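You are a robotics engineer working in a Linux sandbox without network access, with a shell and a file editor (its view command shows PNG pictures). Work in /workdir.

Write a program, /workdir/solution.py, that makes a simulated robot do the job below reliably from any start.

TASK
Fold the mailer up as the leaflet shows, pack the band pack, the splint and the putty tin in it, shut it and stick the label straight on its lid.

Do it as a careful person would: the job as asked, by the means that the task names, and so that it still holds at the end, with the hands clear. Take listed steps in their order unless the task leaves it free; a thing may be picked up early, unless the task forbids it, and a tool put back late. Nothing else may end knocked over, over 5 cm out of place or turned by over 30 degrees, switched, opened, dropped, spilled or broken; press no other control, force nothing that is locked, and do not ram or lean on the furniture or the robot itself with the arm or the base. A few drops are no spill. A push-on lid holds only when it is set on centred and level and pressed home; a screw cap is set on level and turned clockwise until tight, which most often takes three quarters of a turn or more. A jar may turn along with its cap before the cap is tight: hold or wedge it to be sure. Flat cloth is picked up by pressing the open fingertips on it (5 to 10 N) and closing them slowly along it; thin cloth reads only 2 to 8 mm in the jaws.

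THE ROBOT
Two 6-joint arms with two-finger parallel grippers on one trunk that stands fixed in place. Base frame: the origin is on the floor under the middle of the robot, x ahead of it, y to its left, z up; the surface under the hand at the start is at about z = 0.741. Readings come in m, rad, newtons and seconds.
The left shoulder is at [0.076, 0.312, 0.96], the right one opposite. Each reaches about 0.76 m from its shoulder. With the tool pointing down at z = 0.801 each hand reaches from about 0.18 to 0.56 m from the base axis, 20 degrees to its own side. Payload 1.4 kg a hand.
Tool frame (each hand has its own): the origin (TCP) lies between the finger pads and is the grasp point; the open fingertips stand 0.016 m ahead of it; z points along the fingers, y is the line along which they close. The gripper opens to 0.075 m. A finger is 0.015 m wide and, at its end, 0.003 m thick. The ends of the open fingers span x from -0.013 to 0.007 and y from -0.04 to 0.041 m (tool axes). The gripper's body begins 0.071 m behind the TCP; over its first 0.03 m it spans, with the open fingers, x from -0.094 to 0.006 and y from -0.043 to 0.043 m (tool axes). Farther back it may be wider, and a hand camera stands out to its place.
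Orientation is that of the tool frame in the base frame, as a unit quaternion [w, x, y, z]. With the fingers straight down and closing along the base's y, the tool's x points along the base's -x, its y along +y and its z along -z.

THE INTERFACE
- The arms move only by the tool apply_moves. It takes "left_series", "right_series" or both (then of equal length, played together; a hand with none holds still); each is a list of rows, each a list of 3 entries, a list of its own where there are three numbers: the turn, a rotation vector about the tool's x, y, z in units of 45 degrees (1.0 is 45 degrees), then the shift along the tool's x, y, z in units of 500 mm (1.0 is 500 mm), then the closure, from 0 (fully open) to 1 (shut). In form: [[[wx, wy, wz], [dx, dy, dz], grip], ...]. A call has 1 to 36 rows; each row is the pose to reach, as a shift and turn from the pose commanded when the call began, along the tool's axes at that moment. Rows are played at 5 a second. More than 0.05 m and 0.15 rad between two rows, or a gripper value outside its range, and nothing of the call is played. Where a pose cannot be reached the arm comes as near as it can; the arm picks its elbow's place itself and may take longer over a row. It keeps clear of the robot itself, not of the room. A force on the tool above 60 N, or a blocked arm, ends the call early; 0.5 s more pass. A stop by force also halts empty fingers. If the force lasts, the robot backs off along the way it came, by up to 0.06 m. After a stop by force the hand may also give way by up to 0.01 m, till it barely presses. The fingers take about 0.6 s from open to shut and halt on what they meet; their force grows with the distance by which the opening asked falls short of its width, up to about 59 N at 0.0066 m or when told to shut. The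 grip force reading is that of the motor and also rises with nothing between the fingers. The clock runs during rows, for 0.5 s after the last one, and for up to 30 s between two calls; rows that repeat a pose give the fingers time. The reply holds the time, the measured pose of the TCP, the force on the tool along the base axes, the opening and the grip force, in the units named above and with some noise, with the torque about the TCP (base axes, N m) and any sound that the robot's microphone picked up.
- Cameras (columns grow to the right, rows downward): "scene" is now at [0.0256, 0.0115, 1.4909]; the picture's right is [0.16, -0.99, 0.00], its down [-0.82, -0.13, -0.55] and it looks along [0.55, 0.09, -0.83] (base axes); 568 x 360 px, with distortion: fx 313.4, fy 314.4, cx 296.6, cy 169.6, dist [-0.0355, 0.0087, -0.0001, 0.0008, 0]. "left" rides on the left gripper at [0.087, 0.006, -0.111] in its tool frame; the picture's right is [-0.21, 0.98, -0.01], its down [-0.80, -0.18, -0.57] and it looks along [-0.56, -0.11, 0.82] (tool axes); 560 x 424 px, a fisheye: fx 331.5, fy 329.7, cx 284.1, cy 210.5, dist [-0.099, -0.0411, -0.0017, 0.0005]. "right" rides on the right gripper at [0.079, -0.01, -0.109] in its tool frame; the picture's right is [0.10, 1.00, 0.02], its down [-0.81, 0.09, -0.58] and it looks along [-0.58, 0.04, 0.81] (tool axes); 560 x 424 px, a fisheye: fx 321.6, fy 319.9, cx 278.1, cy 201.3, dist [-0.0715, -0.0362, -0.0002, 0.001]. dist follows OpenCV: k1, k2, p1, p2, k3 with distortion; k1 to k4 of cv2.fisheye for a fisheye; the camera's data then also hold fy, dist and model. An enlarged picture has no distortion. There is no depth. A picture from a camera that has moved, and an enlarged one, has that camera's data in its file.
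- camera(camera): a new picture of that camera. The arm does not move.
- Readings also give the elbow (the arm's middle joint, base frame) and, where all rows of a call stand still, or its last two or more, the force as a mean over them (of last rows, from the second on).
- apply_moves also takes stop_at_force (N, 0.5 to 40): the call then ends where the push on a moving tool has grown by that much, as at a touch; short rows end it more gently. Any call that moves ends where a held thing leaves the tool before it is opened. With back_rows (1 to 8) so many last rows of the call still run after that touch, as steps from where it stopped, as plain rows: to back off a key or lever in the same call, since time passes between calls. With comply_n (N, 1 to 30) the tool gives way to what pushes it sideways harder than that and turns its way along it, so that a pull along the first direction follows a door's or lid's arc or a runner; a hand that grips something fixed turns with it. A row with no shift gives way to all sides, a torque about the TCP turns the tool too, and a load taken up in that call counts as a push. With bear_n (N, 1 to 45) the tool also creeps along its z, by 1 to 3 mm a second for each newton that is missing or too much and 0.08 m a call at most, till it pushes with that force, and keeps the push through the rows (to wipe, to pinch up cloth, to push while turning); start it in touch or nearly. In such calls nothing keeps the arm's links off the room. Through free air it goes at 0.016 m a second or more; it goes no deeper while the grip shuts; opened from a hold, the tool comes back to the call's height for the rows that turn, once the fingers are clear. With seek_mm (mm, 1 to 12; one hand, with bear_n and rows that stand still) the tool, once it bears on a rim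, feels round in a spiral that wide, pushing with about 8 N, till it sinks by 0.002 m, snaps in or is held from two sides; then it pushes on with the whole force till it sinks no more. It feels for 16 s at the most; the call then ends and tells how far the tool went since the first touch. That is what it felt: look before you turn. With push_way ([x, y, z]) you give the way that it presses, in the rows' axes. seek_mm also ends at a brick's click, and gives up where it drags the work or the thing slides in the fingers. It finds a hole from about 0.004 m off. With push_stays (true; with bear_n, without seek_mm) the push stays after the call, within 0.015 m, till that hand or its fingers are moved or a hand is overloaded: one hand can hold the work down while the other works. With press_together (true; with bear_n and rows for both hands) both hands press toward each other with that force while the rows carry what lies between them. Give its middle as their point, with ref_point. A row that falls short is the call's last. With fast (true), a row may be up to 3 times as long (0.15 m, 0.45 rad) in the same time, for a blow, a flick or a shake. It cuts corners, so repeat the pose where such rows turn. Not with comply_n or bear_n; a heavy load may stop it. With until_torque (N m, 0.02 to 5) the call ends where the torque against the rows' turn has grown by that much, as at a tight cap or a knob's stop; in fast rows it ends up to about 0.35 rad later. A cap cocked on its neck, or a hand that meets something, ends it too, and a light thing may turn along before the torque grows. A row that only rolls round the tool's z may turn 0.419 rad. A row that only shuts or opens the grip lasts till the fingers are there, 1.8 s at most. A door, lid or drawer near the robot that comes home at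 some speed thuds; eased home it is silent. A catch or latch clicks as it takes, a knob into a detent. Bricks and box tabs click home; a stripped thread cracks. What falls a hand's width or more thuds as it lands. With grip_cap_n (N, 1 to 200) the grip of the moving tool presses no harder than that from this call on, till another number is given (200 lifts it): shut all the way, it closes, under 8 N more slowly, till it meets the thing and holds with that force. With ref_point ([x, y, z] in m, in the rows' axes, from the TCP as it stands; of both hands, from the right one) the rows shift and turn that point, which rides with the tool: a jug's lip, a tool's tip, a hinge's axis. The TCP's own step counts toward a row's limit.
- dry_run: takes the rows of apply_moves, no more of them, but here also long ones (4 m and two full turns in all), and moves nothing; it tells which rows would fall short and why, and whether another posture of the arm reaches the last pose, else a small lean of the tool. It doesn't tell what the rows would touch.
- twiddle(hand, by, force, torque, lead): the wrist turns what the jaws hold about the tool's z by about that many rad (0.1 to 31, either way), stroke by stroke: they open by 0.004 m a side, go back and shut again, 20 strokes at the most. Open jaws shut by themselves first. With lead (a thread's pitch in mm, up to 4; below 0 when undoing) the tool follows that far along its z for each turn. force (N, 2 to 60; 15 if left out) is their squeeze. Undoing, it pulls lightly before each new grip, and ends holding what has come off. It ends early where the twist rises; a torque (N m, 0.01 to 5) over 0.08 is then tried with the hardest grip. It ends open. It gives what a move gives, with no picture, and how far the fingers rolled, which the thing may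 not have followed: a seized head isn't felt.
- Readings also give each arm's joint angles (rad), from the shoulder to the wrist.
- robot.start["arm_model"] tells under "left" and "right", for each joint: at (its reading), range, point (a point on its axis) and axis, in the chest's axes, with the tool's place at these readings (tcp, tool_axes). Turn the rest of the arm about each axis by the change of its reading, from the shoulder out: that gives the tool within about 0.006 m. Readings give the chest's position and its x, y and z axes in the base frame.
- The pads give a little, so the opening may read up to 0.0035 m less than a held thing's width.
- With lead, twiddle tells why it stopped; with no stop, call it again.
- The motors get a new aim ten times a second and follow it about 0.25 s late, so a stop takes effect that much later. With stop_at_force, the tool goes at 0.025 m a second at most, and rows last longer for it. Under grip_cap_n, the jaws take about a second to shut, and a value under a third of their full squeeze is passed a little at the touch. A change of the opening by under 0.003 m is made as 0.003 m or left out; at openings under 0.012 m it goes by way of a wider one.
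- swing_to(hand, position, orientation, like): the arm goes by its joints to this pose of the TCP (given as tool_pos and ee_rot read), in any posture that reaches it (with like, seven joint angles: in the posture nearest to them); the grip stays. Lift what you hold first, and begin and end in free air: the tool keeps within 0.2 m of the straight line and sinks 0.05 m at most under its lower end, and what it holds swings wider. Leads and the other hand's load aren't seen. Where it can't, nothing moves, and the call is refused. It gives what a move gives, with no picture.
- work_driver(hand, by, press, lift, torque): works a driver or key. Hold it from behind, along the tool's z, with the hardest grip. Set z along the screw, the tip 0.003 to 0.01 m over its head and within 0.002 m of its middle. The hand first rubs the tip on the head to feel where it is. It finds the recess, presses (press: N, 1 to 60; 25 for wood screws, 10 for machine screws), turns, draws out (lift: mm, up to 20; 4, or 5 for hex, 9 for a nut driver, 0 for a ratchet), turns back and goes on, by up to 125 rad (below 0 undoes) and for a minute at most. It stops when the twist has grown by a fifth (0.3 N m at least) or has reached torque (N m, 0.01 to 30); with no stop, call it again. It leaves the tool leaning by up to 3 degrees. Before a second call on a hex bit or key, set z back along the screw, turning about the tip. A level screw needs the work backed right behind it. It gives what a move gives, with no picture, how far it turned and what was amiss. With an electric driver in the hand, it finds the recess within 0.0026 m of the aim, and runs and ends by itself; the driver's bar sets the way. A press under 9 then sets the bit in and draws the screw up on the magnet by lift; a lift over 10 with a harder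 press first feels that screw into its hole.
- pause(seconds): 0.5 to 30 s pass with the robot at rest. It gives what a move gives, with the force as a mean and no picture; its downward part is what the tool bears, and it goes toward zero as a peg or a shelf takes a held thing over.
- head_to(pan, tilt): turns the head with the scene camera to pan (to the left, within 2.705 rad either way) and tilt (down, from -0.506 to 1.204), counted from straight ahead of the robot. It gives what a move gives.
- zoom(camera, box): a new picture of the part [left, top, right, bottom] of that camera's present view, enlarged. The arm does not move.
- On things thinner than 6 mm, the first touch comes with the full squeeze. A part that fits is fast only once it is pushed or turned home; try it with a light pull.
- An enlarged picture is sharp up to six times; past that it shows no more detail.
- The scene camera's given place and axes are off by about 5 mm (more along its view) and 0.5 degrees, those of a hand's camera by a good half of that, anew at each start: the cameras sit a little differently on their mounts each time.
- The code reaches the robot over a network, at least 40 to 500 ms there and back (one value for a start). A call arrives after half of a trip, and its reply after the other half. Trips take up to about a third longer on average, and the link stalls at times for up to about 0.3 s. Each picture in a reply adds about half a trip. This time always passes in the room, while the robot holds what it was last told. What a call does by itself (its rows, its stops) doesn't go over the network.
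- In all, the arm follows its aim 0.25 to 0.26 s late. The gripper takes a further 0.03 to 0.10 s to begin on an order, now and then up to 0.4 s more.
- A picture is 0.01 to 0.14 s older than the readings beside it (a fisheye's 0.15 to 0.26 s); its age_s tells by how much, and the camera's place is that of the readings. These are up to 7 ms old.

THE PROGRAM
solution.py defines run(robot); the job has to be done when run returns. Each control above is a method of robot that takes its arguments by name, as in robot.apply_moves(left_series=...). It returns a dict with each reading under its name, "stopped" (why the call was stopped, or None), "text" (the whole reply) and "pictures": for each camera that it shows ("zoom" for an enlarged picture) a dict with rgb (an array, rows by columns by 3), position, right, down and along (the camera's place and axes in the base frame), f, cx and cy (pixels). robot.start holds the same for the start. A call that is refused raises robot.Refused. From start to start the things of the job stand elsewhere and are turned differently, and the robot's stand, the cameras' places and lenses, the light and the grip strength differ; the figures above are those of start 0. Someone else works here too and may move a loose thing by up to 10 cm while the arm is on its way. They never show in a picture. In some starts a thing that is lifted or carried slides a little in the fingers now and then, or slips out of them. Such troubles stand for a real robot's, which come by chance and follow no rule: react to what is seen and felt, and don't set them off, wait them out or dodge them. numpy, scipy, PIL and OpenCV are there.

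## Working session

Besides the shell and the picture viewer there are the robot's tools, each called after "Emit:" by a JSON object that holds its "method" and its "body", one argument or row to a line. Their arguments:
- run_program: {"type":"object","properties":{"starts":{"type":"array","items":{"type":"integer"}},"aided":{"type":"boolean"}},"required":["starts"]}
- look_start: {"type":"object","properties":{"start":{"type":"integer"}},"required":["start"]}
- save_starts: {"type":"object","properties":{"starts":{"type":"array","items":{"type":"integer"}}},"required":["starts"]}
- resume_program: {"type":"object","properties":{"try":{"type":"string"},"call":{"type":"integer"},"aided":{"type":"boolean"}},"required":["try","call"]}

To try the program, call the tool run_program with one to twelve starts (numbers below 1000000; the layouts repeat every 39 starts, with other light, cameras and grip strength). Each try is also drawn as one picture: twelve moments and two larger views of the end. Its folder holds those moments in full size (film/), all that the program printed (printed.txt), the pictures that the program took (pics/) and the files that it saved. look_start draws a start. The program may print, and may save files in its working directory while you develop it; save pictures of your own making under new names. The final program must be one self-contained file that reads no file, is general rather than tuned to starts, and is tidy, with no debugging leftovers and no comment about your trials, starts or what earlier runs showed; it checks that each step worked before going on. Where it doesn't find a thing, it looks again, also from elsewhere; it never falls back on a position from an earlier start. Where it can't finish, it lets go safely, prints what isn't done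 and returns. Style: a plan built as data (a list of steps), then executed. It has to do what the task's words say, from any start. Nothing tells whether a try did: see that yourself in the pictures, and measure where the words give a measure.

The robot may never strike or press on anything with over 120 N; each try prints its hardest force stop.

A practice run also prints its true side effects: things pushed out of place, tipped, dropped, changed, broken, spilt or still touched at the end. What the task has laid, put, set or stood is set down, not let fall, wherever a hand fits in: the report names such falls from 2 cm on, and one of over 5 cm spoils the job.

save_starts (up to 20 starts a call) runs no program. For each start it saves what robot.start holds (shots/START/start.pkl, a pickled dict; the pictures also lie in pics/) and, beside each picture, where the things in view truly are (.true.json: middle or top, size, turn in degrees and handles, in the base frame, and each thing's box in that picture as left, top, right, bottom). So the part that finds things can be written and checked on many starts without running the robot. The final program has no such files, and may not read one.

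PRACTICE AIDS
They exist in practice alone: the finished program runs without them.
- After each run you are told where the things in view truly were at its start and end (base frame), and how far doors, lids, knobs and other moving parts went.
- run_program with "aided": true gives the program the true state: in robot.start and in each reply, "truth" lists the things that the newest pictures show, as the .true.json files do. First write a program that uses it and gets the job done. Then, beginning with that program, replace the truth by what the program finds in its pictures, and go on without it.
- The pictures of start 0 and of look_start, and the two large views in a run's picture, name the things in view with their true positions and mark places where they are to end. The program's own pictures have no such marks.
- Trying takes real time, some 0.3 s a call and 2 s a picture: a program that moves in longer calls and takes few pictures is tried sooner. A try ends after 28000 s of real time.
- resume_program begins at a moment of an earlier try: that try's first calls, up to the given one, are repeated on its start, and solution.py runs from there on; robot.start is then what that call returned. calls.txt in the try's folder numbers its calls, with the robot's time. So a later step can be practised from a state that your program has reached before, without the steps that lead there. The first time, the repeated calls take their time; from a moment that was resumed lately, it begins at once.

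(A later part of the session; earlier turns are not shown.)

View /workdir/tmp/m.jpg

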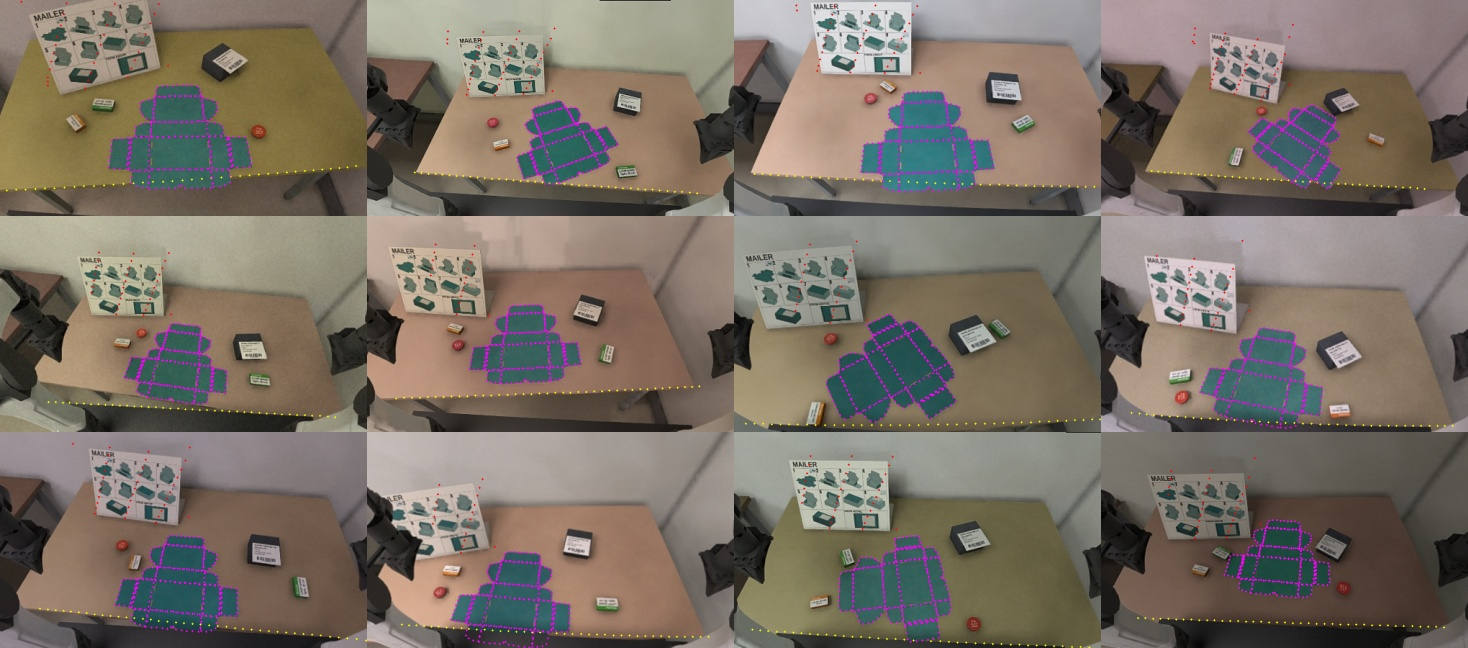

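```bash
cd /workdir && cat exp/dev.py | head -220; cat exp/go.py; cat r.sh
```

```text
# ---- development helpers
import time,pickle,traceback,base64,zlib
np.set_printoptions(formatter={'float':lambda v:'%.0f'%v},linewidth=200)
_LOG=open('log.txt','w')
NOW=[0,0]
def log(*a):
    _LOG.write(' '.join(map(str,a))+'\n');_LOG.flush()
def print(*a): log('PRINT',*a)
TRUE_NAMES={'front wall':'front','back wall':'back','lid':'lid','tuck flap':'tuck'};SHORT={'front':'F','back':'B','lid':'lid','tuck':'tuck'}
for _s in HANDS:
    for _n,_m,_k in (('front ear','front ear','fe'),('back ear','back ear','be'),('outer wall','outer','o'),('wall top','top','t'),('inner wall','inner','i'),('lid wing','wing','w')):
        TRUE_NAMES[f'{_s} {_n}']=f'{_s} {_m}';SHORT[f'{_s} {_m}']=_s[0].upper()+_k
TRUTH={};TRUE_ANGLES={};FRESH=set()
def take_truth(r):
    if r.get('truth'): FRESH.clear()
    for t in r.get('truth') or []:
        TRUTH[t['name']]=t
        if 'now' in t and t['name'][7:] in TRUE_NAMES: TRUE_ANGLES[TRUE_NAMES[t['name'][7:]]]=t['now'];FRESH.add(TRUE_NAMES[t['name'][7:]])
KNOWN=('stops so far','time_s','chest','head pan','left joints','right joints')+tuple(h+'_'+k for h in HANDS for k in ('tool','ee','contact','moment','opening','grip','joint','elbow','mean'))
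def callers(n=7): return '>'.join(f.name for f in traceback.extract_stack()[-n-2:-2] if f.name[0] not in '_<' and f.name not in('play','move','note','execute','perform'))
def wrapped(owner,name):
    def deco(f):
        space=globals() if owner is None else None
        old=space[name] if space else getattr(owner,name)
        def _new(*a,**k): return f(old,*a,**k)
        space.__setitem__(name,_new) if space else setattr(owner,name,_new)
    return deco
@wrapped(Eyes,'corrected')
def _(old,self,r,camera):
    _moved(r);return old(self,r,camera)
def _moved(r):
    before=dict(TRUTH);take_truth(r);NOW[1]+=1
    for n in ('mailer','label',*ITEMS):
        c,d=before.get(n),TRUTH.get(n)
        if c and not VERB[0] and (math.dist(c['centre'],d['centre'])>.004 or abs(c['yaw']-d['yaw'])>2) and not (n!='mailer' and re.search('carry|label',callers(14))) and not (n=='mailer' and re.search('slide|drag',callers(14))):
            log('   MOVED',n,f"[{NOW[0]:.0f}s]",np.subtract(d['centre'],c['centre'])*1000,'%.0f'%(d['yaw']-c['yaw']),callers())
@wrapped(Rig,'note')
def _(old,self,r):
    NOW[0]=r['time_s'];_moved(r)
    e=' ; '.join(l for l in r['text'].replace(r['stopped'] or '@','').split('\n') if l and not l.startswith(KNOWN))
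    if e or r['stopped']: log('   >>',f"[{r['time_s']:.0f}s]",r['stopped'] or '',e[:200],callers())
    return old(self,r)
def true_mailer():
    m=TRUTH['mailer'];return level(*m['centre'][:2],(m['centre'][2]+sum(m['foot_top_z']))/3-0.0015,m['yaw']*DEG)
def pstr(T): return f"{T[:3,3]*1000} {yaw_of(T)/DEG:.0f}"
def estr(T,t,period=360): return f"err{(T[:2,3]-t['centre'][:2])*1000} {wrap(yaw_of(T)/DEG-t['yaw'],period):.1f}" if t else ''
def astr(b):
    s=''
    for n,k in SHORT.items():
        a,t=b.angles[n],TRUE_ANGLES.get(n,0)
        if 'top' in n: continue
        if 'inner' in n: h=n.split()[0];a,t=rolled(b.angles,h),t+TRUE_ANGLES.get(h+' top',0)
        if n in b.locked_creases() and abs(a-t)<4: continue
        if abs(a)>2.5 or n in FRESH and abs(t)>4: s+=f" {k}={a:.0f}"+(f"(!{t:.0f})" if n in FRESH and abs(a-t)>4 else '')
    return s
@wrapped(MailerFit,'track')
def _(old,*a):
    r=old(*a);COVER.append(r[2]);return r
COVER=[]
@wrapped(None,'find_mailer')
def _(old,b):
    COVER.clear();t=time.process_time()
    try: old(b)
    finally: log(f"  SEEN [{NOW[0]:.0f}s] {pstr(b.mailer)} {estr(b.mailer,TRUTH.get('mailer'))} c{np.array(COVER)*100} {time.process_time()-t:.0f}s |"+astr(b))
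@wrapped(None,'find_blank')
def _(old,b):
    old(b);log(f"  BLANK {pstr(b.mailer)} {estr(b.mailer,TRUTH.get('mailer'))} dz{(b.mailer[2,3]-true_mailer()[2,3])*1e3 if TRUTH else 0:.1f} edge {b.edge[0]:.3f} {b.edge[1]:.2f}")
@wrapped(None,'find_item')
def _(old,b,n):
    was=b.items.get(n)
    try: old(b,n)
    except Trouble: log('  ITEM',n,'NOT FOUND');raise
    i,t=b.items[n],TRUTH.get(n)
    if not was or gap(was.place,i.place)[0]>.003 or 'pack' in callers(2): log(f"  ITEM {n} {pstr(i.place)} {estr(i.place,t,180)} size{i.size*1e3}",*((np.array(t['size'])*1e3,'tilt',t['tilt']) if t else ()),'in',pstr(inverse(b.mailer)@i.place))
@wrapped(None,'find_label')
def _(old,b):
    old(b);t=TRUTH.get('label');log(f"  LABEL {pstr(b.label)} {estr(b.label,t)}",'dz%.1f'%((b.label[2,3]-t['centre'][2])*1e3) if t else '')
def snapshot(b):
    d={k:v for k,v in vars(b).items() if k not in('rig','arms','eyes','random','items')};d['items']={n:vars(i) for n,i in b.items.items()}
    return dict(bench=d,arms={h:(a.errors,a.mount) for h,a in b.arms.items()},correction=b.eyes.correction,call=NOW[1])
SNAPS=[]
@wrapped(None,'perform')
def _(old,b,step,attempt):
    SNAPS.append(pickle.loads(pickle.dumps(snapshot(b))));pickle.dump(SNAPS,open('snaps.pkl','wb'))
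    log(f"STEP [{NOW[0]:.0f}s #{NOW[1]}] {step.what} ({attempt}) cpu {time.process_time():.0f}");old(b,step,attempt)
@wrapped(Trouble,'__init__')
def _(old,self,*a):
    old(self,*a);self.where=callers(6)
Trouble.__str__=lambda self:self.args[0]+' @'+self.where
def resumed(robot,blob):
    s=pickle.loads(zlib.decompress(base64.b64decode(blob)));r=robot.pause(seconds=0.5)
    for h in HANDS: r['pictures'].update(robot.camera(camera=h)['pictures'])
    robot.start=r;b=Bench(Rig(robot));vars(b).update(s['bench']);b.items={n:Item(**i) for n,i in b.items.items()};b.eyes.correction=s['correction']
    for h,a in b.arms.items(): a.errors,a.mount=s['arms'][h];b.rig.come_to_rest(h)
    b.eyes.turn(HEAD_POSES[0]);NOW[1]+=s['call']+3;return b
def state(b,tag,*hands):
    s=f"   [{NOW[0]:.0f}s] {tag}: ";Mi=inverse(b.mailer)
    for h in hands:
        a=b.arms[h];s+=f"{h[0]} tip{apply(Mi@a.at,TIP)*1000} z{(Mi@a.at)[:3,2]*9} F{Mi[:3,:3]@a.force} o{a.opening*1000:.0f} "
    log(s,' '.join(f"{SHORT[n]}={a:.0f}" for n,a in TRUE_ANGLES.items() if n in FRESH and abs(a-b.seen[n])>5))
VERB=[0];SHOT=[]
@wrapped(Bench,'play')
def _(old,self,*sts,**k):
    n=len(sts[0].stops);step=VERB[0] or n
    for i in range(0,n,step):
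        ps=[st[i:i+step] for st in sts];old(self,*ps,**k)
        if SHOT and not k: shot(self,*SHOT)
        if VERB[0] or not k and n>5: state(self,f"{i+len(ps[0].stops)}/{n} lag"+''.join(f"{self.mailer[:3,:3].T@self.short_of(p)*1000}" for p in ps),*[p.hand for p in ps],*(self.holds if not VERB[0] or HOLDS else ()))
HOLDS=[]
def shot(b,p=(0,0,30),w=.16): b.eyes.close_up(apply(b.mailer,np.array(p)*MM),w,w*.7)
def why(b,hand,stop):
    r=b.room(hand,stop.angles,stop.without,(PARKED[OTHER[hand]],1.));T=b.mailer@stop.poses;ok=solve_arm(hand,T)[1]>.04
    log('why: reach',ok.sum(),'of',len(ok));T=T[ok]
    if not len(T): return
    g=r.clearance(T,stop.closure,True);F=folded({**b.angles,**stop.angles})
    for k in np.argsort(-g)[:1]:
        parts={n:apply(b.mailer@F[n],PANEL_POINTS[n]) for n in PANELS if n not in stop.without};parts={n:p[p[:,2]>b.mailer[2,3]+.005] for n,p in parts.items()};parts.update({n:p for n,p in b.things.items() if n not in stop.without})
        far=whole_arm(OTHER[hand],PARKED[OTHER[hand]],1.)
        base=Room(b.arms[hand],r.table,np.zeros((0,3)),far).clearance(T[k:k+1],stop.closure,True)[0]
        gs={n:Room(b.arms[hand],-1,p,far).clearance(T[k:k+1],stop.closure,True)[0] for n,p in parts.items() if len(p)}
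        log('  why z',(inverse(b.mailer)@T[k])[:3,2]*9,'x',(inverse(b.mailer)@T[k])[:3,0]*9,'table/trunk %.0f other %.0f'%(base*1e3,r.from_robot(T[k:k+1],stop.closure)[0]*1e3),{n:round(v*1e3) for n,v in gs.items() if v<.006})
WHY=[1]
@wrapped(Bench,'plan')
def _(old,self,hand,*choices):
    try: return old(self,hand,*choices)
    except Trouble as e:
        m=re.search(r'stop (\d+)',str(e))
        if m and WHY[0] and not re.search('slide|carrying|rehearse',callers(12)): why(self,hand,choices[-1][int(m[1])])
        raise
@wrapped(Room,'route')
def _(old,self,start,goal,closure,random):
    try: return old(self,start,goal,closure,random)
    except Trouble:
        E=np.array([start,goal]);log('why route: gaps',self.clearance(E,closure)*1e3,'robot',self.from_robot(E,closure)*1e3,'room',solve_arm(self.hand,E)[1]*100,'at',(E[:,:3,3]*1e3).ravel(),closure);raise
@wrapped(None,'camera_over_blank')
def _(old,view,mailer):
    NOW[1]+=1;guess=view.pose;c=old(view,mailer);CAL.append('-' if c is None else '%.0f/%.1f'%(gap(guess,c)[0]*1e3,gap(guess,c)[1]/DEG))
    if len(CAL)==10: log('  CAL',*CAL);CAL.clear()
    return c
CAL=[]
for _n in ('slide','drag'):
    @wrapped(None,_n)
    def _(old,b,frames,n=_n):
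        old(b,frames);log(f"  {n.upper()} {len(frames)} to {pstr(frames[-1])}, got to {pstr(b.mailer)}")
for _n in ('carry','hook'):
    @wrapped(None,_n)
    def _(old,b,name,*a,n=_n):
        s=pstr(b.items[name].place);old(b,name,*a);log(f"  {n.upper()} {name} {s} to {pstr(b.items[name].place)}")
@wrapped(Bench,'rehearse')
def _(old,b,action,mailer,items=()):
    def act(*a):
        try: action(*a)
        except Trouble as e: log('   not at',pstr(mailer),e.args[0][4:],'hold'*('hold' in e.where),*items);raise
    return old(b,act,mailer,items)
@wrapped(None,'execute')
def _(old,b,plan):
    t=time.time()
    try: return old(b,plan)
    except Exception: log('CRASH',*['\n  '+l.strip()[:170] for l in traceback.format_exc().split('\n') if l.strip() and l.strip()[0] not in '~^'][-5:]);return []
    finally: SNAPS.append(snapshot(b));pickle.dump(SNAPS,open('snaps.pkl','wb'));log(f"END [{NOW[0]:.0f}s #{NOW[1]}] real {time.time()-t:.0f} cpu {time.process_time():.0f}")

BADS=[]
@wrapped(MailerFit,'track')
def _(old,self,mailer,guesses,turns):
    r=old(self,mailer,guesses,turns);A=r[1];T={n:TRUE_ANGLES[n] for n in FRESH}
    e=max([abs(A[n]-T[n]) for n in T if not re.search('top|inner',n)]+[abs(rolled(A,h)-rolled(T,h)) for h in HANDS if h+' top' in T and h+' inner' in T]+[0])
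    if e>9 or r[2]<.88 or 20<guesses[-1]['lid']: BADS.append(dict(call=NOW[1],pose=self.view.pose,height=self.height,locked=self.locked,mailer=mailer,guesses=guesses,turns=list(turns),truth=T,e=e));pickle.dump(BADS,open('bads.pkl','wb'))
    return r
EYE=[]
def hand_shot(b,hand,tag,**k):
    b.rig.wait();r=b.rig.robot.camera(camera=hand);_moved(r);a=b.arms[hand];p=dict(r['pictures'][hand]);p['rgb']=cv2.imencode('.png',p['rgb'])[1]
    EYE.append(dict(tag=tag,call=NOW[1],pic=p,pose=a.at@a.camera_mount(),tool=a.at,mailer=b.mailer,label=b.label,truth=copy.deepcopy({n:TRUTH.get(n) for n in ('label','mailer',*ITEMS)}),**k));pickle.dump(EYE,open('eye.pkl','wb'))
@wrapped(Bench,'begin')
def _(old,b,st):
    r=old(b,st);c=callers(3)
    if c.endswith('carry') and len(st.stops)>3: n=st.stops[0].without[0];hand_shot(b,st.hand,n,item=vars(b.items[n]))
    if c.endswith('stick_label') and len(st.stops)<12: hand_shot(b,st.hand,'label')
    return r
@wrapped(Bench,'home_in')
def _(old,b,hand,*a):
    old(b,hand,*a)
    if callers(3).endswith('stick_label') and b.holds: hand_shot(b,hand,'hanging');shot(b,(0,0,90));t=TRUTH.get('label');log('   hanging',*((np.array(t['centre'])*1e3,t['yaw'],t['tilt']) if t else ()))
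@wrapped(None,'stick_label')
def _(old,b,a):
    old(b,a)
    if TRUTH: t,m=TRUTH['label'],TRUTH['mailer'];log('  STUCK',apply(inverse(level(*m['centre'][:2],b.mailer[2,3],m['yaw']*DEG)),np.array(t['centre']))*1e3,'yaw',t['yaw']-m['yaw'],'tilt',t['tilt'],'lid',TRUE_ANGLES['lid'])
def go(b):
    b.attempts.clear();left=execute(b,PLAN);b.recover();log('LEFT',[s.what for s in left][:1])
# sh r.sh RUN CALL EXP : builds a resuming solution.py
cd /workdir; sh b.sh $3; python3 tools/res.py $1 $2 >> solution.py; python3 -m py_compile solution.py
```

```bash
cd /workdir && python3 tools/mont.py tmp/m.png 3 0.8 runs/120_start46/film/06_124s.png runs/120_start46/film/07_159s.png runs/120_start46/film/08_200s.png && for s in 51 57 59; do echo == $s; W=200 sh v.sh 120_start$s 78 400 | grep -v SEEN | head -14; done
```

```text
== 51
STEP [124s #79] prise up the front wall (0)
 MOVED mailer [6 -1 0] -2 
 10/10 lag[-3 -59 -28]: l tip[34 -11 86] z[6 2 -6] F[0 -0 -0] o75 r tip[61 6 -4] z[-5 -0 -8] F[1 1 23] 
 10/10 lag[-5 -59 -30]: l tip[36 -11 89] z[6 2 -6] F[-0 0 0] o75 r tip[62 7 -4] z[-5 -0 -8] F[2 1 25] 
STEP [173s #94] prise up the front wall (1)
 MOVED mailer [11 -3 0] -4 
 10/10 lag[2 -67 -32]: l tip[30 -2 91] z[6 2 -6] F[0 -2 -0] o75 r tip[60 6 -4] z[-5 -0 -8] F[-0 3 25] 
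 10/10 lag[-1 -67 -33]: l tip[33 -2 91] z[6 2 -6] F[1 4 -2] o75 r tip[60 6 -4] z[-5 -0 -8] F[2 3 24] 
STEP [222s #109] prise up the front wall (2)
 MOVED mailer [15 -4 0] -4 
 10/10 lag[9 -72 -27]: l tip[23 3 84] z[4 3 -7] F[-0 -2 -1] o75 r tip[65 10 -5] z[-5 -0 -8] F[1 2 24] 
 10/10 lag[10 -72 -28]: l tip[21 3 85] z[4 3 -7] F[1 -1 -0] o75 r tip[65 11 -5] z[-5 0 -8] F[1 6 24] 
STEP [269s #124] prise up the front wall (3)
 6/6 lag[-14 4 -3][19 18 -2]: l tip[-117 -141 5] z[2 3 -8] F[-0 -1 1] r tip[144 44 5] z[-4 1 -8] F[-3 7 4] 
== 57
STEP [109s #79] prise up the front wall (0)
 6/6 lag[-8 -19 -11][17 37 3]: l tip[-152 37 12] z[1 4 -8] F[-0 0 2] r tip[104 276 -1] z[-5 1 -7] F[1 -4 4] 
 SLIDE 3 to [375 100] -102, got to [375 100] -102
 8/8 lag[-1 -19 -7][15 33 3]: l tip[-151 49 9] z[2 4 -8] F[0 -1 0] r tip[114 292 -1] z[-5 1 -7] F[3 -8 4] 
 SLIDE 5 to [375 100] -102, got to [375 100] -102
 8/8 lag[2 -5 -2][-1 7 2]: l tip[-147 47 3] z[0 4 -8] F[-2 -5 4] r tip[137 329 -0] z[-5 2 -7] F[4 -5 2] 
 SLIDE 5 to [375 100] -102, got to [375 100] -102
 10/10 lag[-1 -62 -28]: l tip[33 -7 87] z[6 2 -6] F[0 -1 -1] o75 r tip[63 2 -2] z[-4 -2 -8] F[0 3 24] 
 10/10 lag[1 -61 -27]: l tip[31 -8 86] z[6 2 -6] F[-0 -3 -1] o75 r tip[63 2 -2] z[-4 -2 -8] F[1 2 24] 
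STEP [234s #130] prise up the front wall (1)
 10/10 lag[1 -68 -29]: l tip[31 -2 88] z[6 2 -6] F[-1 -1 -3] o75 r tip[64 1 -2] z[-4 -2 -8] F[0 4 24] 
 10/10 lag[2 -70 -30]: l tip[30 1 89] z[6 2 -6] F[1 -1 -2] o75 r tip[64 2 -2] z[-4 -2 -8] F[1 3 24] 
STEP [281s #145] prise up the front wall (2)
 10/10 lag[3 -76 -34]: l tip[29 7 93] z[6 3 -6] F[0 -0 0] o75 r tip[62 3 -3] z[-5 -3 -7] F[-3 5 23] 
== 59
STEP [103s #80] prise up the front wall (0)
 9/9 lag[-13 -9 -7][23 4 -0]: l tip[-95 59 8] z[1 4 -8] F[1 -1 0] r tip[216 126 2] z[-0 2 -9] F[1 -1 2] 
 SLIDE 6 to [400 10] -102, got to [400 10] -102
 9/9 lag[-15 -10 -8][21 10 0]: l tip[-85 62 9] z[1 4 -8] F[0 -1 0] r tip[224 131 1] z[-0 2 -9] F[-0 -4 2] 
 SLIDE 6 to [400 10] -102, got to [400 10] -102
 9/9 lag[-16 -11 -10][17 18 1]: l tip[-75 67 11] z[1 4 -8] F[0 -1 1] r tip[236 132 1] z[-0 1 -9] F[2 -5 4] 
 SLIDE 6 to [400 10] -102, got to [400 10] -102
 9/9 lag[-14 -10 -9][16 19 1]: l tip[-67 68 10] z[1 4 -8] F[-1 -2 1] r tip[244 140 1] z[-0 1 -9] F[2 -5 4] 
 SLIDE 6 to [400 10] -102, got to [400 10] -102
 9/9 lag[-14 -13 -8][13 22 1]: l tip[-65 72 9] z[1 4 -8] F[-0 -0 1] r tip[247 144 1] z[-0 1 -9] F[3 -5 3] 
 SLIDE 6 to [400 10] -102, got to [400 10] -102
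 CARRY splint [453 275] 176 to [388 448] -180
 ITEM splint [385 445] 0 err[4 -2] 0.2 size[67 40 17] [66 40 18] tilt 0 in [-346 50 0] 97
 8/8 lag[-18 -9 -9][24 13 0]: l tip[-67 70 10] z[1 4 -8] F[-1 -1 2] r tip[231 153 1] z[-1 1 -9] F[-1 -4 3] 
```

View /workdir/tmp/m.png

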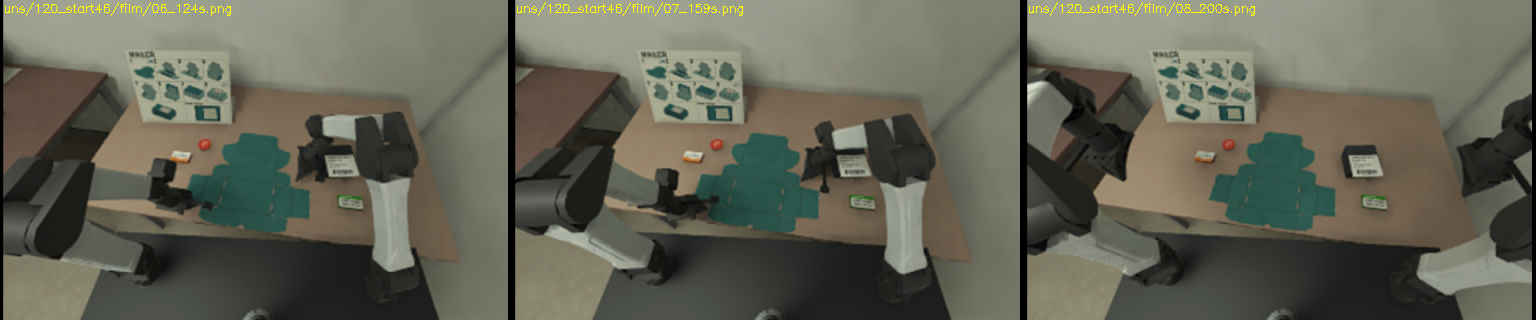

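```bash
cd /workdir && sed -n 1,150p src/fold.py; for r in runs/114_* runs/120_*; do echo -n "$r "; awk '/^STEP/{p=($0~/prise up the front/)} p' $r/log.txt | grep -E "10/10|SEEN" | tail -3 | sed -E 's/\[[0-9]+s\] //; s/10\/10 //; s/ o75.*//; s/err.*\|//' | tr -s ' \n' ' ' | cut -c1-200; echo; done
```

```text
# ---------------------------------------------------------------- strokes that fold

LEANS = (42, 30, 18, 8)


def prising(panel, hinge, out, radius, top, push, lift, tilt):
    """Stops that raise a flat flap: a finger lands beside its edge, pushes on it and takes it up by friction."""
    hinge, crease = np.array([*hinge, 0.0]), np.cross(out, EZ)
    tilts = np.tile(np.arange(-42, 43, 7), 2)
    costs = ((tilts - tilt) / (20 if tilt else 40)) ** 2
    # The pad's lowest corner has to lead: else it is a ramp that rides over the card.
    turns = (rot(np.outer(np.sign(tilts), EZ) * -9 * DEG) @ rot(-crease * 12 * DEG) @ rot(np.outer(tilts, out) * DEG)
             @ np.repeat([axes(-EZ, crease), axes(-EZ, -crease)], len(tilts) // 2, 0))

    def stop(angle, reach, push=0.0, up=0.0, height=0.0, speed=0.08):
        return touch(hinge + rot(crease * angle * DEG) @ out * reach + EZ * height, EZ, lambda _: costs,
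                     out, turns, closure=0, force=up * EZ - push * rot(crease * 0.7 * angle * DEG) @ out,
                     without=(panel,), speed=speed, grasps=1e3 * np.arange(len(turns)))

    return ([stop(0, radius + 8, height=18), stop(0, radius + 8), stop(0, radius + 8, 0, -4),
             stop(0, radius + 1, 7, -4, speed=0.035), stop(0, radius + 1, push, -2, speed=0.04),
             stop(0, radius + 1, push, 0, speed=0.02)]
            + [stop(a, radius + 1, push, lift * min(1, a / 12), speed=0.01 + a / 2000) for a in np.linspace(0, top, 6)[1:]]
            + [stop(top - 8, radius + 2, speed=0.15), stop(top - 15, radius + 18)])


def crease_push(panel, angles, radius, length=200):
    """About the force that holds a panel at its angle, at a distance (mm) from a crease of some length."""
    return folded(angles)[panel][:3, 2] * (0.45 + 0.006 * angles[panel]) * length / radius


def shovel_turns(way, spread=(-20, -10, 0, 10, 20), slopes=(27, 33)):
    """Orientations in which the lower finger is a flat wedge that points along a level way."""
    return np.array([axes(heading * math.cos(slope * DEG) - EZ * math.sin(slope * DEG), side * np.cross(heading, EZ))
                     for heading in rot(np.outer(spread, EZ) * DEG) @ unit(way) for slope in slopes for side in (1, -1)])


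def eased(stops):
    """The same stops backwards, with the push fading out."""
    return [replace(stop, force=np.array(stop.force) * share)
            for stop, share in zip(stops[::-1], np.linspace(0.7, 0, len(stops)))]


def back_lifting(hand):
    """Stops that slide the lower of the open fingers under a wing, past its crease, and lift lid and back wall."""
    s = SIDE[hand]
    more = dict(closure=0, without=("lid", f"{hand} wing"))
    entry = [touch((s * x, 192, z), EZ, near(2, (-s, 0, 0), 50), -EZ, shovel_turns((-s, 0.2, 0)),
                   force=-s * push * EX, speed=0.05, **more)
             for x, z, push in ((162, 22, 0), (158, 1, 0), (120, 1, 0), (101, 1, 1.5))]

    def stop(angle, x=78):
        angles = {"back": angle, "lid": 5 + angle / 20}
        place, across = folded(angles)["lid"], rot(EX * min(angle, 100) * DEG) @ EZ
        return touch(apply(place, np.array([s * x, 192, 0]) * MM) / MM, -place[:3, 2],
                     both(near(2, (-s, 0.1, -0.4), 36), near(1, across, 50, True)), -across,
                     angles=angles, force=crease_push("back", angles, 130) - s * EX, **more)

    lift = [stop(6, 94)] + [stop(angle) for angle in (10, 22, 36, 50, 65, 80, 95, 110)]
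    return entry + lift + eased([stop(50, 170)] + lift[4:-1])


def back_pressing(hand, now, over):
    """Stops that bend the standing back wall far over with shut fingers, so that it springs back upright."""
    def stop(angle, off=0):
        angles = {"back": angle, "lid": min(2, 1.9 * (155 - angle))}  # the lid comes to lie on the front wall
        x, y = np.interp(angle, (55, 100), (80, 25)), np.interp(angle, (45, 100), (185, 134))
        return behind("lid", SIDE[hand] * x, y, angles, near(2, (-SIDE[hand], 0, -1), 75), off, speed=0.05,
                      force=crease_push("back", angles, y - 62) * np.clip((angle - now) / 50, 0, 1),
                      without=(f"{hand} wing",) if angle < 65 else ())

    way = [stop(now, 25)] + [stop(angle) for angle in np.linspace(now, over, 6)]
    return way + eased([stop(92, 28)] + [stop(angle) for angle in np.linspace(92, over, 5)[:-1]])


def leaning(out, lean, skews=(-12, 0, 12)):
    """Orientations whose fingers close across a crease and lean outward from it, with their costs."""
    crease, tilts = np.cross(out, EZ), np.tile(np.arange(-56, 57, 8), 2)
    turns = (rot(-crease * lean * DEG) @ rot(np.outer(tilts, out) * DEG)
             @ np.repeat([axes(-EZ, crease), axes(-EZ, -crease)], len(tilts) // 2, 0))
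    return (np.vstack([rot(EZ * skew * DEG) @ turns for skew in skews]),
            np.concatenate([(tilts / 45) ** 2 + abs(skew) / 30 for skew in skews]))


def rearing(panel, edge, out, way, back, lean, length, depth):
    """Stops that put a leaning finger under the raised edge of a panel and take it through a list of creases.

    back: the creases on the way back, as the card follows the finger. length: of the crease; depth: of the finger, in mm.
    """
    crease, (turns, costs) = np.cross(out, EZ), leaning(out, lean)
    costs += ((42 - lean) / 45) ** 2

    def stop(angles, off=0.0, high=0.0):
        place, slope = folded(angles)[panel], sum(angles.values())
        point = apply(place, np.array([*edge, 0]) * MM) / MM - depth * rot(crease * max(slope, 90 - lean) * DEG) @ out
        point = np.maximum(point, (-np.inf, -np.inf, 1)) + off * out + high * EZ
        rise = min(90 - slope, lean + 12) * DEG
        size = (0.45 + 0.006 * max(angles.values())) * length / np.interp(slope + lean, (70, 90), (40, 46))
        size *= np.clip((slope - sum(way[0].values())) / 20, 0, 1) / math.sin(slope * DEG + rise)
        return touch(point, EZ if slope < 40 else -place[:3, 2], lambda _: costs, out, turns, angles=angles,
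                     force=size * (EZ * math.sin(rise) - out * math.cos(rise)), without=tuple(angles), speed=0.05,
                     closure=closure_for(np.interp(slope, (60, 120), (75, 23 + depth))))

    return ([stop(way[0], 22, 20), stop(way[0], 14)] + [stop(angles) for angles in way]
            + eased([stop(back[-1], 20, 5)] + [stop(angles) for angles in back[::-1]]))


def front_turning(x, now, over, lean):
    way, back = np.linspace(now, over, 9), np.linspace(over, 0.62 * (over - 8), 5)[1:]
    return rearing("front", (x, -124.5), -EY, *([{"front": a} for a in part] for part in (way, back)), lean, 200, 17)


def ear_turning(ear, angles, over):
    """Stops that swing an ear far into the box with shut fingers."""
    hand, wall, _ = ear.split()
    now = angles[ear]

    def stop(angle, off=0):
        then = {**angles, ear: angle}
        y = np.interp(angle, (0, 70, 130), (73, 79, 71)) * (1 if wall == "back" else -1)
        return behind(ear, SIDE[hand] * 146, y, then, near(2, (-SIDE[hand], 0.2, -1.2), 60),
                      off, force=crease_push(ear, then, 46, 57) * np.clip((angle - now) / 50, 0, 1), speed=0.05)

    way = [stop(now, 16)] + [stop(angle) for angle in np.linspace(now, over, 7)]
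    return way + eased([stop(75, 20)] + [stop(angle) for angle in np.linspace(75, over, 5)[:-1]])


def ear_pressing(ear, angles):
    """Stops that set shut fingertips across an ear's top edge and draw it down to the floor: its wall stands upright."""
    hand, wall, _ = ear.split()
    turns = TURNS[(np.abs(TURNS[:, 0, 0]) > 0.75) & (np.abs(TURNS[:, 2, 0]) < 0.2) & (TURNS[:, 2, 2] < -0.5)]

    def stop(angle, high=0.0, press=0.0):
        place = folded({**angles, wall: angle})[ear]
        point = apply(place, np.array([SIDE[hand] * 125, 120 if wall == "back" else -120, 1.5]) * MM) / MM
        return touch(point + high * EZ, EZ, both(near(2, -EZ, 70), near(0, EX, 45, True)), None, turns, angles={wall: angle}, force=-press * EZ,
                     without=(ear,), speed=0.04, grasps=1e3 * np.arange(len(turns)))

    now = angles[wall]
    return [stop(now, 22), stop(now, 0, 2), stop(now, 0, 6), stop(92, 0, 8), stop(88, 3), stop(86, 25)]


def side_panels(hand):
    return tuple(f"{hand} {name}" for name in ("outer", "top", "inner", "front ear", "back ear"))


def side_angles(hand, outer, rolled):
    """The creases of a side wall whose inner part is rolled so far."""
runs/114_start0  SEEN [457 7 743] -92 lag[7 3 11]: l tip[23 -72 43] z[6 0 -7] F[2 -8 0] SEEN [457 7 743] -92 F=33 

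runs/114_start1  lag[7 -99 -38]: l tip[23 30 93] z[6 3 -6] F[-1 -5 -1] lag[7 -99 -39]: l tip[23 30 94] z[6 3 -6] F[1 -1 -1] SEEN [431 62 746] -113 

runs/114_start12  lag[2 -82 -27]: l tip[28 13 82] z[6 2 -6] F[-0 -2 -0] lag[3 -28 -5]: l tip[27 -41 60] z[6 1 -7] F[-2 -7 3] SEEN [464 116 741] -90 F=27 

runs/114_start13  lag[14 -42 3]: l tip[16 -26 52] z[6 1 -7] F[1 0 -1] lag[10 -41 -1]: l tip[20 -27 56] z[6 1 -7] F[3 -3 2] SEEN [502 93 741] -50 F=40 

runs/114_start18  SEEN [349 104 754] -104 lag[8 -2 3]: l tip[22 -67 51] z[6 0 -7] F[-1 -10 2] SEEN [349 103 754] -104 F=23 

runs/114_start20  lag[25 -14 17]: l tip[5 -55 37] z[5 1 -7] F[-4 -11 -1] lag[8 -37 -6]: l tip[22 -32 61] z[6 1 -7] F[3 -2 -2] SEEN [406 3 743] -104 F=28 

runs/114_start23 
runs/114_start3  lag[10 -78 -22]: l tip[20 10 76] z[6 2 -6] F[2 4 -1] o74 r tip[64 14 -0] z[-5 -2 -8] F[-0 5 22] o0 lag[7 -13 6]: l tip[23 -55 48] z[6 1 -7] F[1 -9 2] SEEN [425 -48 747] -105 F=20 

runs/114_start30  lag[5 -96 -38]: l tip[25 28 92] z[5 3 -7] F[-0 -2 0] lag[3 -97 -37]: l tip[27 29 91] z[5 3 -7] F[0 0 1] SEEN [443 17 735] -102 

runs/114_start36 
runs/114_start5  SEEN [340 79 759] -112 lag[5 -1 6]: l tip[25 -67 49] z[6 0 -7] F[-1 -16 2] SEEN [343 78 759] -113 F=22 

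runs/114_start9  lag[-1 -67 -20]: l tip[31 -2 75] z[6 2 -6] F[1 1 -2] lag[4 -37 -7]: l tip[26 -32 62] z[6 1 -7] F[-0 -5 0] SEEN [401 91 744] -91 F=31 

runs/120_start39  SEEN [434 -85 744] -79 lag[17 -7 13]: l tip[15 -62 46] z[6 1 -7] F[-2 -7 1] SEEN [434 -86 744] -79 F=41 

runs/120_start40  SEEN [422 59 737] -89 lag[6 -0 4]: l tip[26 -69 55] z[6 0 -7] F[-0 -7 -0] SEEN [422 59 737] -89 F=23 

runs/120_start41  SEEN [358 -30 749] -86 SEEN [357 -31 749] -85 SEEN [357 -31 749] -85 

runs/120_start42  lag[5 -50 -13]: l tip[27 -19 72] z[6 2 -6] F[-1 -2 -0] lag[5 -0 8]: l tip[27 -69 51] z[6 0 -7] F[2 -4 -1] SEEN [429 -56 748] -101 F=39 

runs/120_start46  lag[-4 -62 -31]: l tip[36 -7 90] z[6 2 -6] F[-1 -2 1] lag[-3 -64 -32]: l tip[35 -5 91] z[6 2 -6] F[-2 -2 0] SEEN [380 26 746] -97 Rbe=3 

runs/120_start51  lag[7 -63 -22]: l tip[25 -7 79] z[4 3 -7] F[0 -1 -2] lag[9 -63 -21]: l tip[23 -7 79] z[4 3 -7] F[0 -1 1] SEEN [469 113 737] -100 Rbe=3 

runs/120_start52  SEEN [411 105 743] -84 lag[4 -1 2]: l tip[27 -68 57] z[6 1 -7] F[-2 -9 1] SEEN [412 105 743] -84 F=20 

runs/120_start57  lag[3 -69 -29]: l tip[29 -1 87] z[6 2 -6] F[1 0 -1] lag[2 -69 -30]: l tip[30 -0 88] z[6 2 -6] F[-1 0 -1] SEEN [379 97 751] -104 Rfe=-3 Rbe=3 

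runs/120_start59  lag[7 -64 -21]: l tip[25 -6 78] z[4 3 -7] F[0 -1 -1] o74 r tip[61 6 -3] z[-5 -3 -6] F[1 3 24] o0 lag[7 -65 -23]: l tip[25 -4 80] z[4 3 -7] F[-0 -1 -0] o74 r tip[61 5 -3] z[-5 -3 -6] F[0 3 24] o0 SEEN

runs/120_start62  lag[-4 -56 -24]: l tip[36 -13 81] z[4 3 -8] F[0 -0 -1] o74 r tip[60 4 -4] z[-7 -2 -5] F[-0 4 24] o0 lag[4 -6 -0]: l tip[28 -63 57] z[3 1 -8] F[-0 -9 2] SEEN [365 110 749] -89 F=24 

runs/120_start66  lag[-3 -52 -23]: l tip[35 -17 82] z[6 2 -6] F[1 1 -1] lag[6 -4 3]: l tip[26 -66 55] z[6 1 -7] F[-2 -8 -0] SEEN [369 18 750] -84 F=20 

runs/120_start77  SEEN [355 51 752] -86 lag[3 2 3]: l tip[29 -71 56] z[6 0 -7] F[2 -6 -1] SEEN [356 51 752] -86 F=21 
```

```bash
cd /workdir && sed -n 150,300p src/fold.py; cat src/blank.py | sed -n 1,45p
```

```text
    """The creases of a side wall whose inner part is rolled so far."""
    top = np.interp(rolled, (0, 68, 117, 180), (0, 54, 78, 90))
    return dict(zip(side_panels(hand), (outer, top, rolled - top)))


def side_rolling(hand, y, angles):
    """Stops that roll the inner wall over with one finger, while the other bears up the outer wall."""
    s, outer, inner = SIDE[hand], f"{hand} outer", f"{hand} inner"
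    now = np.array([angles[outer], rolled(angles, hand)])

    def stop(raised, rolled, off=0):
        then = {**side_angles(hand, raised, rolled), "back": 93}
        places = folded(then)
        high, radius = np.interp(rolled, (90, 170), (46, 27)), np.interp(raised + rolled, (120, 200, 260), (20, 34, 38))
        point = apply(places[inner], np.array([s * (173.1 + radius), y, -off]) * MM) / MM
        span = point - apply(places[outer], np.array([s * (103.2 + high), y, 0]) * MM) / MM
        turns, costs = leaning(s * EX, min(50, math.atan2(span[2], -s * span[0]) / DEG), (0,))
        share = np.clip((raised - now[0]) / (88 - now[0]), 0, 1)
        return touch(point, -places[inner][:3, 2], lambda _: costs, -s * EX, turns, angles=then, speed=0.03,
                     closure=closure_for(min(46, np.linalg.norm(span)) + off), without=side_panels(hand),
                     force=share * np.array([-2.4 * s, 0, -np.interp(raised + rolled, (150, 200, 270), (0, 3, 1.5))]))

    upright = 86, max(now[1], 98)
    way = [*np.linspace(now, upright, 4), *np.linspace(upright, (88, 152), 4)[1:]]
    return [stop(*now, 20)] + [stop(*pair) for pair in way]


def side_seating(hand, stations):
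    """Stops with the jaws astride the rolled wall: the inner finger pushes it outward and the palm presses its ridge."""
    s, turns = SIDE[hand], axes((0.04 * SIDE[hand], 0.71, -0.7), (0.03 * SIDE[hand], -1, -1))[None]
    return [touch((s * x, y, z), -s * EX, None, -s * EX, turns, angles={**side_angles(hand, 90, 180), "back": 92}, speed=0.05,
                  closure=closure_for(opening), without=side_panels(hand), force=(s * push, 0.15 * press, -press),
                  at=PALM if press > 5 else TIP) for x, y, z, opening, push, press in stations]


def side_raising(hand, angles, lean):
    outer, roll = angles[f"{hand} outer"], rolled(angles, hand)
    way = [(outer, roll), *np.linspace((outer + 10, roll + 10), (86, roll + 25), 5), (88, 70)]
    back = np.linspace((88, 60), (46, 36), 4)
    return rearing(f"{hand} inner", (SIDE[hand] * 233.7, 0), SIDE[hand] * EX,
                   *([side_angles(hand, *pair) for pair in part] for part in (way, back)), lean, 75, 28)


# ---------------------------------------------------------------- steps that fold

def prise(bench, hand, panel, hinge, out, radius, top, lift, spots, attempt, tilt=0):
    stroke = bench.plan(hand, prising(panel, hinge, out, radius, top, 5 + lift + 1.5 * (attempt % 3), lift, tilt))
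    bench.hold(spots, stroke, press=25)
    bench.angles[panel] = top / 2
    for _ in range(2):
        bench.play(bench.begin(stroke)[:-2])
        caught = np.linalg.norm(bench.short_of(stroke[:-2])) < 0.024
        if caught:
            bench.settle(stroke[:-2], 3, 2)
            bench.rig.wait(3)
        bench.play(stroke[-2:])
        if caught:
            return


def bend_over(bench, stroke, dwell=8):
    """Plays a stroke, staying a while before its last five stops, so that the crease takes the bend."""
    bench.play(stroke[:-5])
    bench.settle(stroke[:-5])
    bench.rig.wait(dwell)
    bench.play(stroke[-5:])
    bench.angles.update(stroke.stops[-1].angles)


def prise_front(bench, attempt):
    prise(bench, "left", "front", (26, -61.5), -EY, 63, 45, 4.2, [(x, 10) for x in (56, 64, 72, 82)], attempt, 42)


def raise_front(bench, attempt, over):
    stroke = bench.plan("left", *(front_turning(-32, bench.angles["front"], over + 5 * bool(attempt), lean) for lean in LEANS))
    bench.hold([(x, 25) for x in (20, 40, 60, 120)], stroke, press=20)
    bend_over(bench, bench.begin(stroke))


def prise_wing(bench, attempt):
    prise(bench, "left", "left wing", (-92.2, 192), -EX, 53.5, 35, 2.7, [(45, 195), (45, 175)], attempt)


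def lift_back(bench, attempt):
    stroke = bench.plan("left", back_lifting("left"))
    bench.hold([(55, 0), (62, -12), (80, -12), (80, -26)], stroke, press=20)
    bend_over(bench, bench.begin(stroke), 5)


def raise_back(bench, attempt):
    stroke = bench.plan("left", back_pressing("left", bench.angles["back"], 161 + 5 * bool(attempt)))
    bench.hold([(120, -15), (135, -15)], stroke)
    bend_over(bench, bench.begin(stroke))


def fold_ear(bench, attempt, ear):
    hand = ear.split()[0]
    stroke = bench.plan(hand, ear_turning(ear, bench.angles, 142))
    bench.hold([(-SIDE[hand] * x, 0) for x in (30, 55, 75)], stroke, press=14)
    bend_over(bench, bench.begin(stroke), 5)


def prise_side(bench, attempt, hand):
    s = SIDE[hand]
    prise(bench, hand, f"{hand} inner", (s * 170, 0), s * EX, 63.7, 48, 2.4, [(-s * x, 0) for x in (25, 45)], attempt)


def raise_side(bench, attempt, hand):
    stroke = bench.plan(hand, *(side_raising(hand, bench.angles, lean) for lean in LEANS))
    bench.hold([(-SIDE[hand] * x, 0) for x in (25, 45)], stroke, press=18)
    bend_over(bench, bench.begin(stroke), 5)


def stand_walls(bench):
    """Draws sagging front and back walls upright by their ears, which else stand too high for the side walls."""
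    sagging = [wall for wall in ("front", "back") if bench.angles[wall] < 84.5 and not bench.locked_creases()]
    for wall in sagging:
        stroke = bench.plan("right", ear_pressing(f"right {wall} ear", bench.angles))
        bench.play(bench.begin(stroke)[:-2])
        bench.rig.wait(3)
        bench.play(stroke[-2:])
        bench.angles[wall] = 86
    if sagging:
        bench.step_back()
        find_mailer(bench)


def lock_side(bench, attempt, hand):
    """Rolls the inner wall into the box and presses on its ridge ever harder, till its tabs click."""
    stand_walls(bench)
    way_in = side_seating(hand, [(86, 21, 30, 34, 3.5, 2), (95, 23, 22, 20, 4, 2), (95, 23, 17, 15, 5, 6)])
    way_out = side_seating(hand, [(95, 23, 19, 18, 1, 0), (82, 20, 30, 44, 0, 0), (78, 12, 100, 70, 0, 0)])
    stroke = bench.plan(hand, side_rolling(hand, 14, bench.angles) + way_in + way_out)
    bench.hold([(-SIDE[hand] * x, y) for x in (25, 45, 10) for y in (0, 25)], stroke, press=18)
    bench.play(bench.begin(stroke)[:-len(way_out)])
    bench.rig.heard = ""
    with contextlib.suppress(Trouble):
        for stop in side_seating(hand, [(95, 23, 17, wide, 6, press) for press in (12, 18, 23, 28, 10, 22, 32, 40) for wide in (11, 14.5)]):
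            if "click" not in bench.rig.heard:
                bench.play(Stroke(hand, [stop], bench.mailer @ stop.poses))
    bench.play(stroke[-len(way_out):])
    bench.angles.update(side_angles(hand, *((90, 180) if "click" in bench.rig.heard else (52, 105))))
    if "click" in bench.rig.heard:
        bench.step_back()
        find_mailer(bench)
        if bench.angles[f"{hand} outer"] > 82:
            bench.achieved.add(f"{hand} side")

# ---------------------------------------------------------------- the mailer
# Its frame: origin under the middle of its floor, x to its right, y toward its lid, z up.

CARD = 3 * MM
HUB = np.array([0, 58, 0]) * MM  # the middle of the flat blank


def _both_sides(half):
    return half + [(-x, y) for x, y in reversed(half) if x]


def _panels():
    """name: (parent, point on the crease, axis that folds it up, outline), for the flat blank in mm."""
    ear = [(100, 65), (153.5, 65), (157, 68.5), (157, 106), (132.5, 119.5), (100, 122)]
    panels = {
        "floor": (None, (0, 0), (1, 0), _both_sides([(103.2, -61.5), (103.2, 61.5)])),
        "front": ("floor", (0, -61.5), (-1, 0),
                  _both_sides([(0, -114), (7.5, -117), (10.5, -124.5), (100, -124.5), (100, -61.5)])),
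        "back": ("floor", (0, 61.5), (1, 0), _both_sides([(100, 61.5), (100, 124.5)])),
        "lid": ("back", (0, 124.5), (1, 0), _both_sides([(92.2, 124.5), (92.2, 244)])),
        "tuck": ("lid", (0, 244), (1, 0),
                 _both_sides([(87.3, 244), (87.3, 278), (84.5, 289), (76.5, 297), (65.5, 300)])),
    }
    side = {
        "front ear": ("front", 100, [(x, -y) for x, y in reversed(ear)]),
        "back ear": ("back", 100, ear),
        "outer": ("floor", 103.2, [(103.2, -61.5), (166.4, -62.3), (166.4, 62.3), (103.2, 61.5)]),
        "top": ("outer", 166.4, [(166.4, -58), (173.1, -58), (173.1, 58), (166.4, 58)]),
        "inner": ("top", 173.1, [(173.1, -58), (233.7, -55.5), (233.7, 55.5), (173.1, 58)]),
        "wing": ("lid", 92.2, [(92.2, 126.5), (99, 127), (110, 131.5), (128, 148), (145.7, 176.5),
                               (145.7, 217.5), (92.2, 236.5)]),
    }
    for hand, s in (("left", -1), ("right", 1)):
        for name, (parent, crease, outline) in side.items():
            panels[f"{hand} {name}"] = (f"{hand} {parent}" if parent in side else parent, (s * crease, 0),
                                        (0, -s), [(s * x, y) for x, y in outline[::s]])
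    return {name: (parent, np.array([*point, 1.5]) * MM, np.array([*axis, 0.0]),
                   np.array([(x, y, 1.5) for x, y in outline]) * MM)
            for name, (parent, point, axis, outline) in panels.items()}


PANELS = _panels()
```

```bash
cd /workdir && cat > exp/p1.py <<'EOF'
def go(b):
    VERB[0]=1;SHOT[:]=[(26,-120,15),.09]
    prise_front(b,0);b.step_back();find_mailer(b)
EOF
sh r.sh 120_start51 79 p1
```

```text
(no output)
```

Emit:
{"method": "resume_program", "body": {
  "try": "120_start51",
  "call": 79,
  "aided": true
}}

```text
start 51: the program ran to its end; ended at 208 s after 64 calls; force stops 0; side effects: none; picture: runs/121_start51/film.png
truly, at the start (base frame, m): mailer middle [0.45, 0.119, 0.736], turned -84.0 degrees; band pack middle [0.473, -0.23, 0.743], turned -16.0 degrees; mailer inside top [0.454, 0.119, 0.737], turned -84.0 degrees; splint middle [0.573, 0.466, 0.744], turned 74.0 degrees; putty tin middle [0.482, 0.424, 0.743], turned 27.0 degrees; label middle [0.66, -0.149, 0.809], turned -109.0 degrees; mailer right front ear middle [0.372, -0.017, 0.736], turned to -0.0 degrees (shut 90.0, open 0.0); mailer right inner wall middle [0.472, -0.084, 0.736], turned to 0.0 degrees (shut 90.0, open 0.0); mailer right wall top middle [0.468, -0.05, 0.736], turned to 0.0 degrees (shut 90.0, open 0.0); mailer right outer wall middle [0.464, -0.015, 0.736], turned to 0.0 degrees (shut 90.0, open 0.0); mailer front wall middle [0.358, 0.109, 0.736], turned to 0.0 degrees (shut 90.0, open 0.0); mailer right back ear middle [0.555, 0.002, 0.736], turned to 0.0 degrees (shut 90.0, open 0.0); mailer back wall middle [0.543, 0.129, 0.736], turned to -0.0 degrees (shut 90.0, open 0.0); mailer left front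 ear middle [0.346, 0.236, 0.736], turned to -0.0 degrees (shut 90.0, open 0.0); mailer left inner wall middle [0.429, 0.322, 0.736], turned to 0.0 degrees (shut 90.0, open 0.0); mailer right lid wing middle [0.647, 0.024, 0.736], turned to 0.0 degrees (shut 90.0, open 0.0)
truly, at the end (base frame, m): mailer middle [0.456, 0.117, 0.736], turned -86.0 degrees; band pack middle [0.473, -0.23, 0.743], turned -16.0 degrees; mailer inside top [0.46, 0.118, 0.737], turned -86.0 degrees; splint middle [0.573, 0.466, 0.744], turned 74.0 degrees; putty tin middle [0.482, 0.424, 0.743], turned 27.0 degrees; label middle [0.66, -0.149, 0.809], turned -109.0 degrees; mailer left inner wall middle [0.443, 0.321, 0.736], turned to -0.0 degrees (shut 90.0, open 0.0); mailer left front ear middle [0.357, 0.239, 0.736], turned to 0.0 degrees (shut 90.0, open 0.0); mailer left wall top middle [0.445, 0.287, 0.736], turned to -0.0 degrees (shut 90.0, open 0.0); mailer left outer wall middle [0.448, 0.252, 0.736], turned to 0.0 degrees (shut 90.0, open 0.0); mailer left back ear middle [0.54, 0.25, 0.736], turned to 0.0 degrees (shut 90.0, open 0.0); mailer front wall middle [0.364, 0.111, 0.736], turned to 0.1 degrees (shut 90.0, open 0.0)
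truly, parts that move: mailer right front ear turns from 90 (shut) to 0 (open) degrees: -0 at the start, -0 to -0 on the way, -0 at the end; mailer right inner wall turns from 90 (shut) to 0 (open) degrees: 0 at the start, 0 to 0 on the way, -0 at the end; mailer right wall top turns from 90 (shut) to 0 (open) degrees: 0 at the start, 0 to 0 on the way, -0 at the end; mailer right outer wall turns from 90 (shut) to 0 (open) degrees: 0 at the start, 0 to 0.1 on the way, 0.1 at the end; mailer front wall turns from 90 (shut) to 0 (open) degrees: 0 at the start, 0 to 9.7 on the way, 0.1 at the end; mailer right back ear turns from 90 (shut) to 0 (open) degrees: 0 at the start, 0 to 0.1 on the way, 0.1 at the end; mailer back wall turns from 90 (shut) to 0 (open) degrees: -0 at the start, -0 to -0 on the way, -0 at the end; mailer left front ear turns from 90 (shut) to 0 (open) degrees: -0 at the start, -0 to -0 on the way, 0 at the end
```

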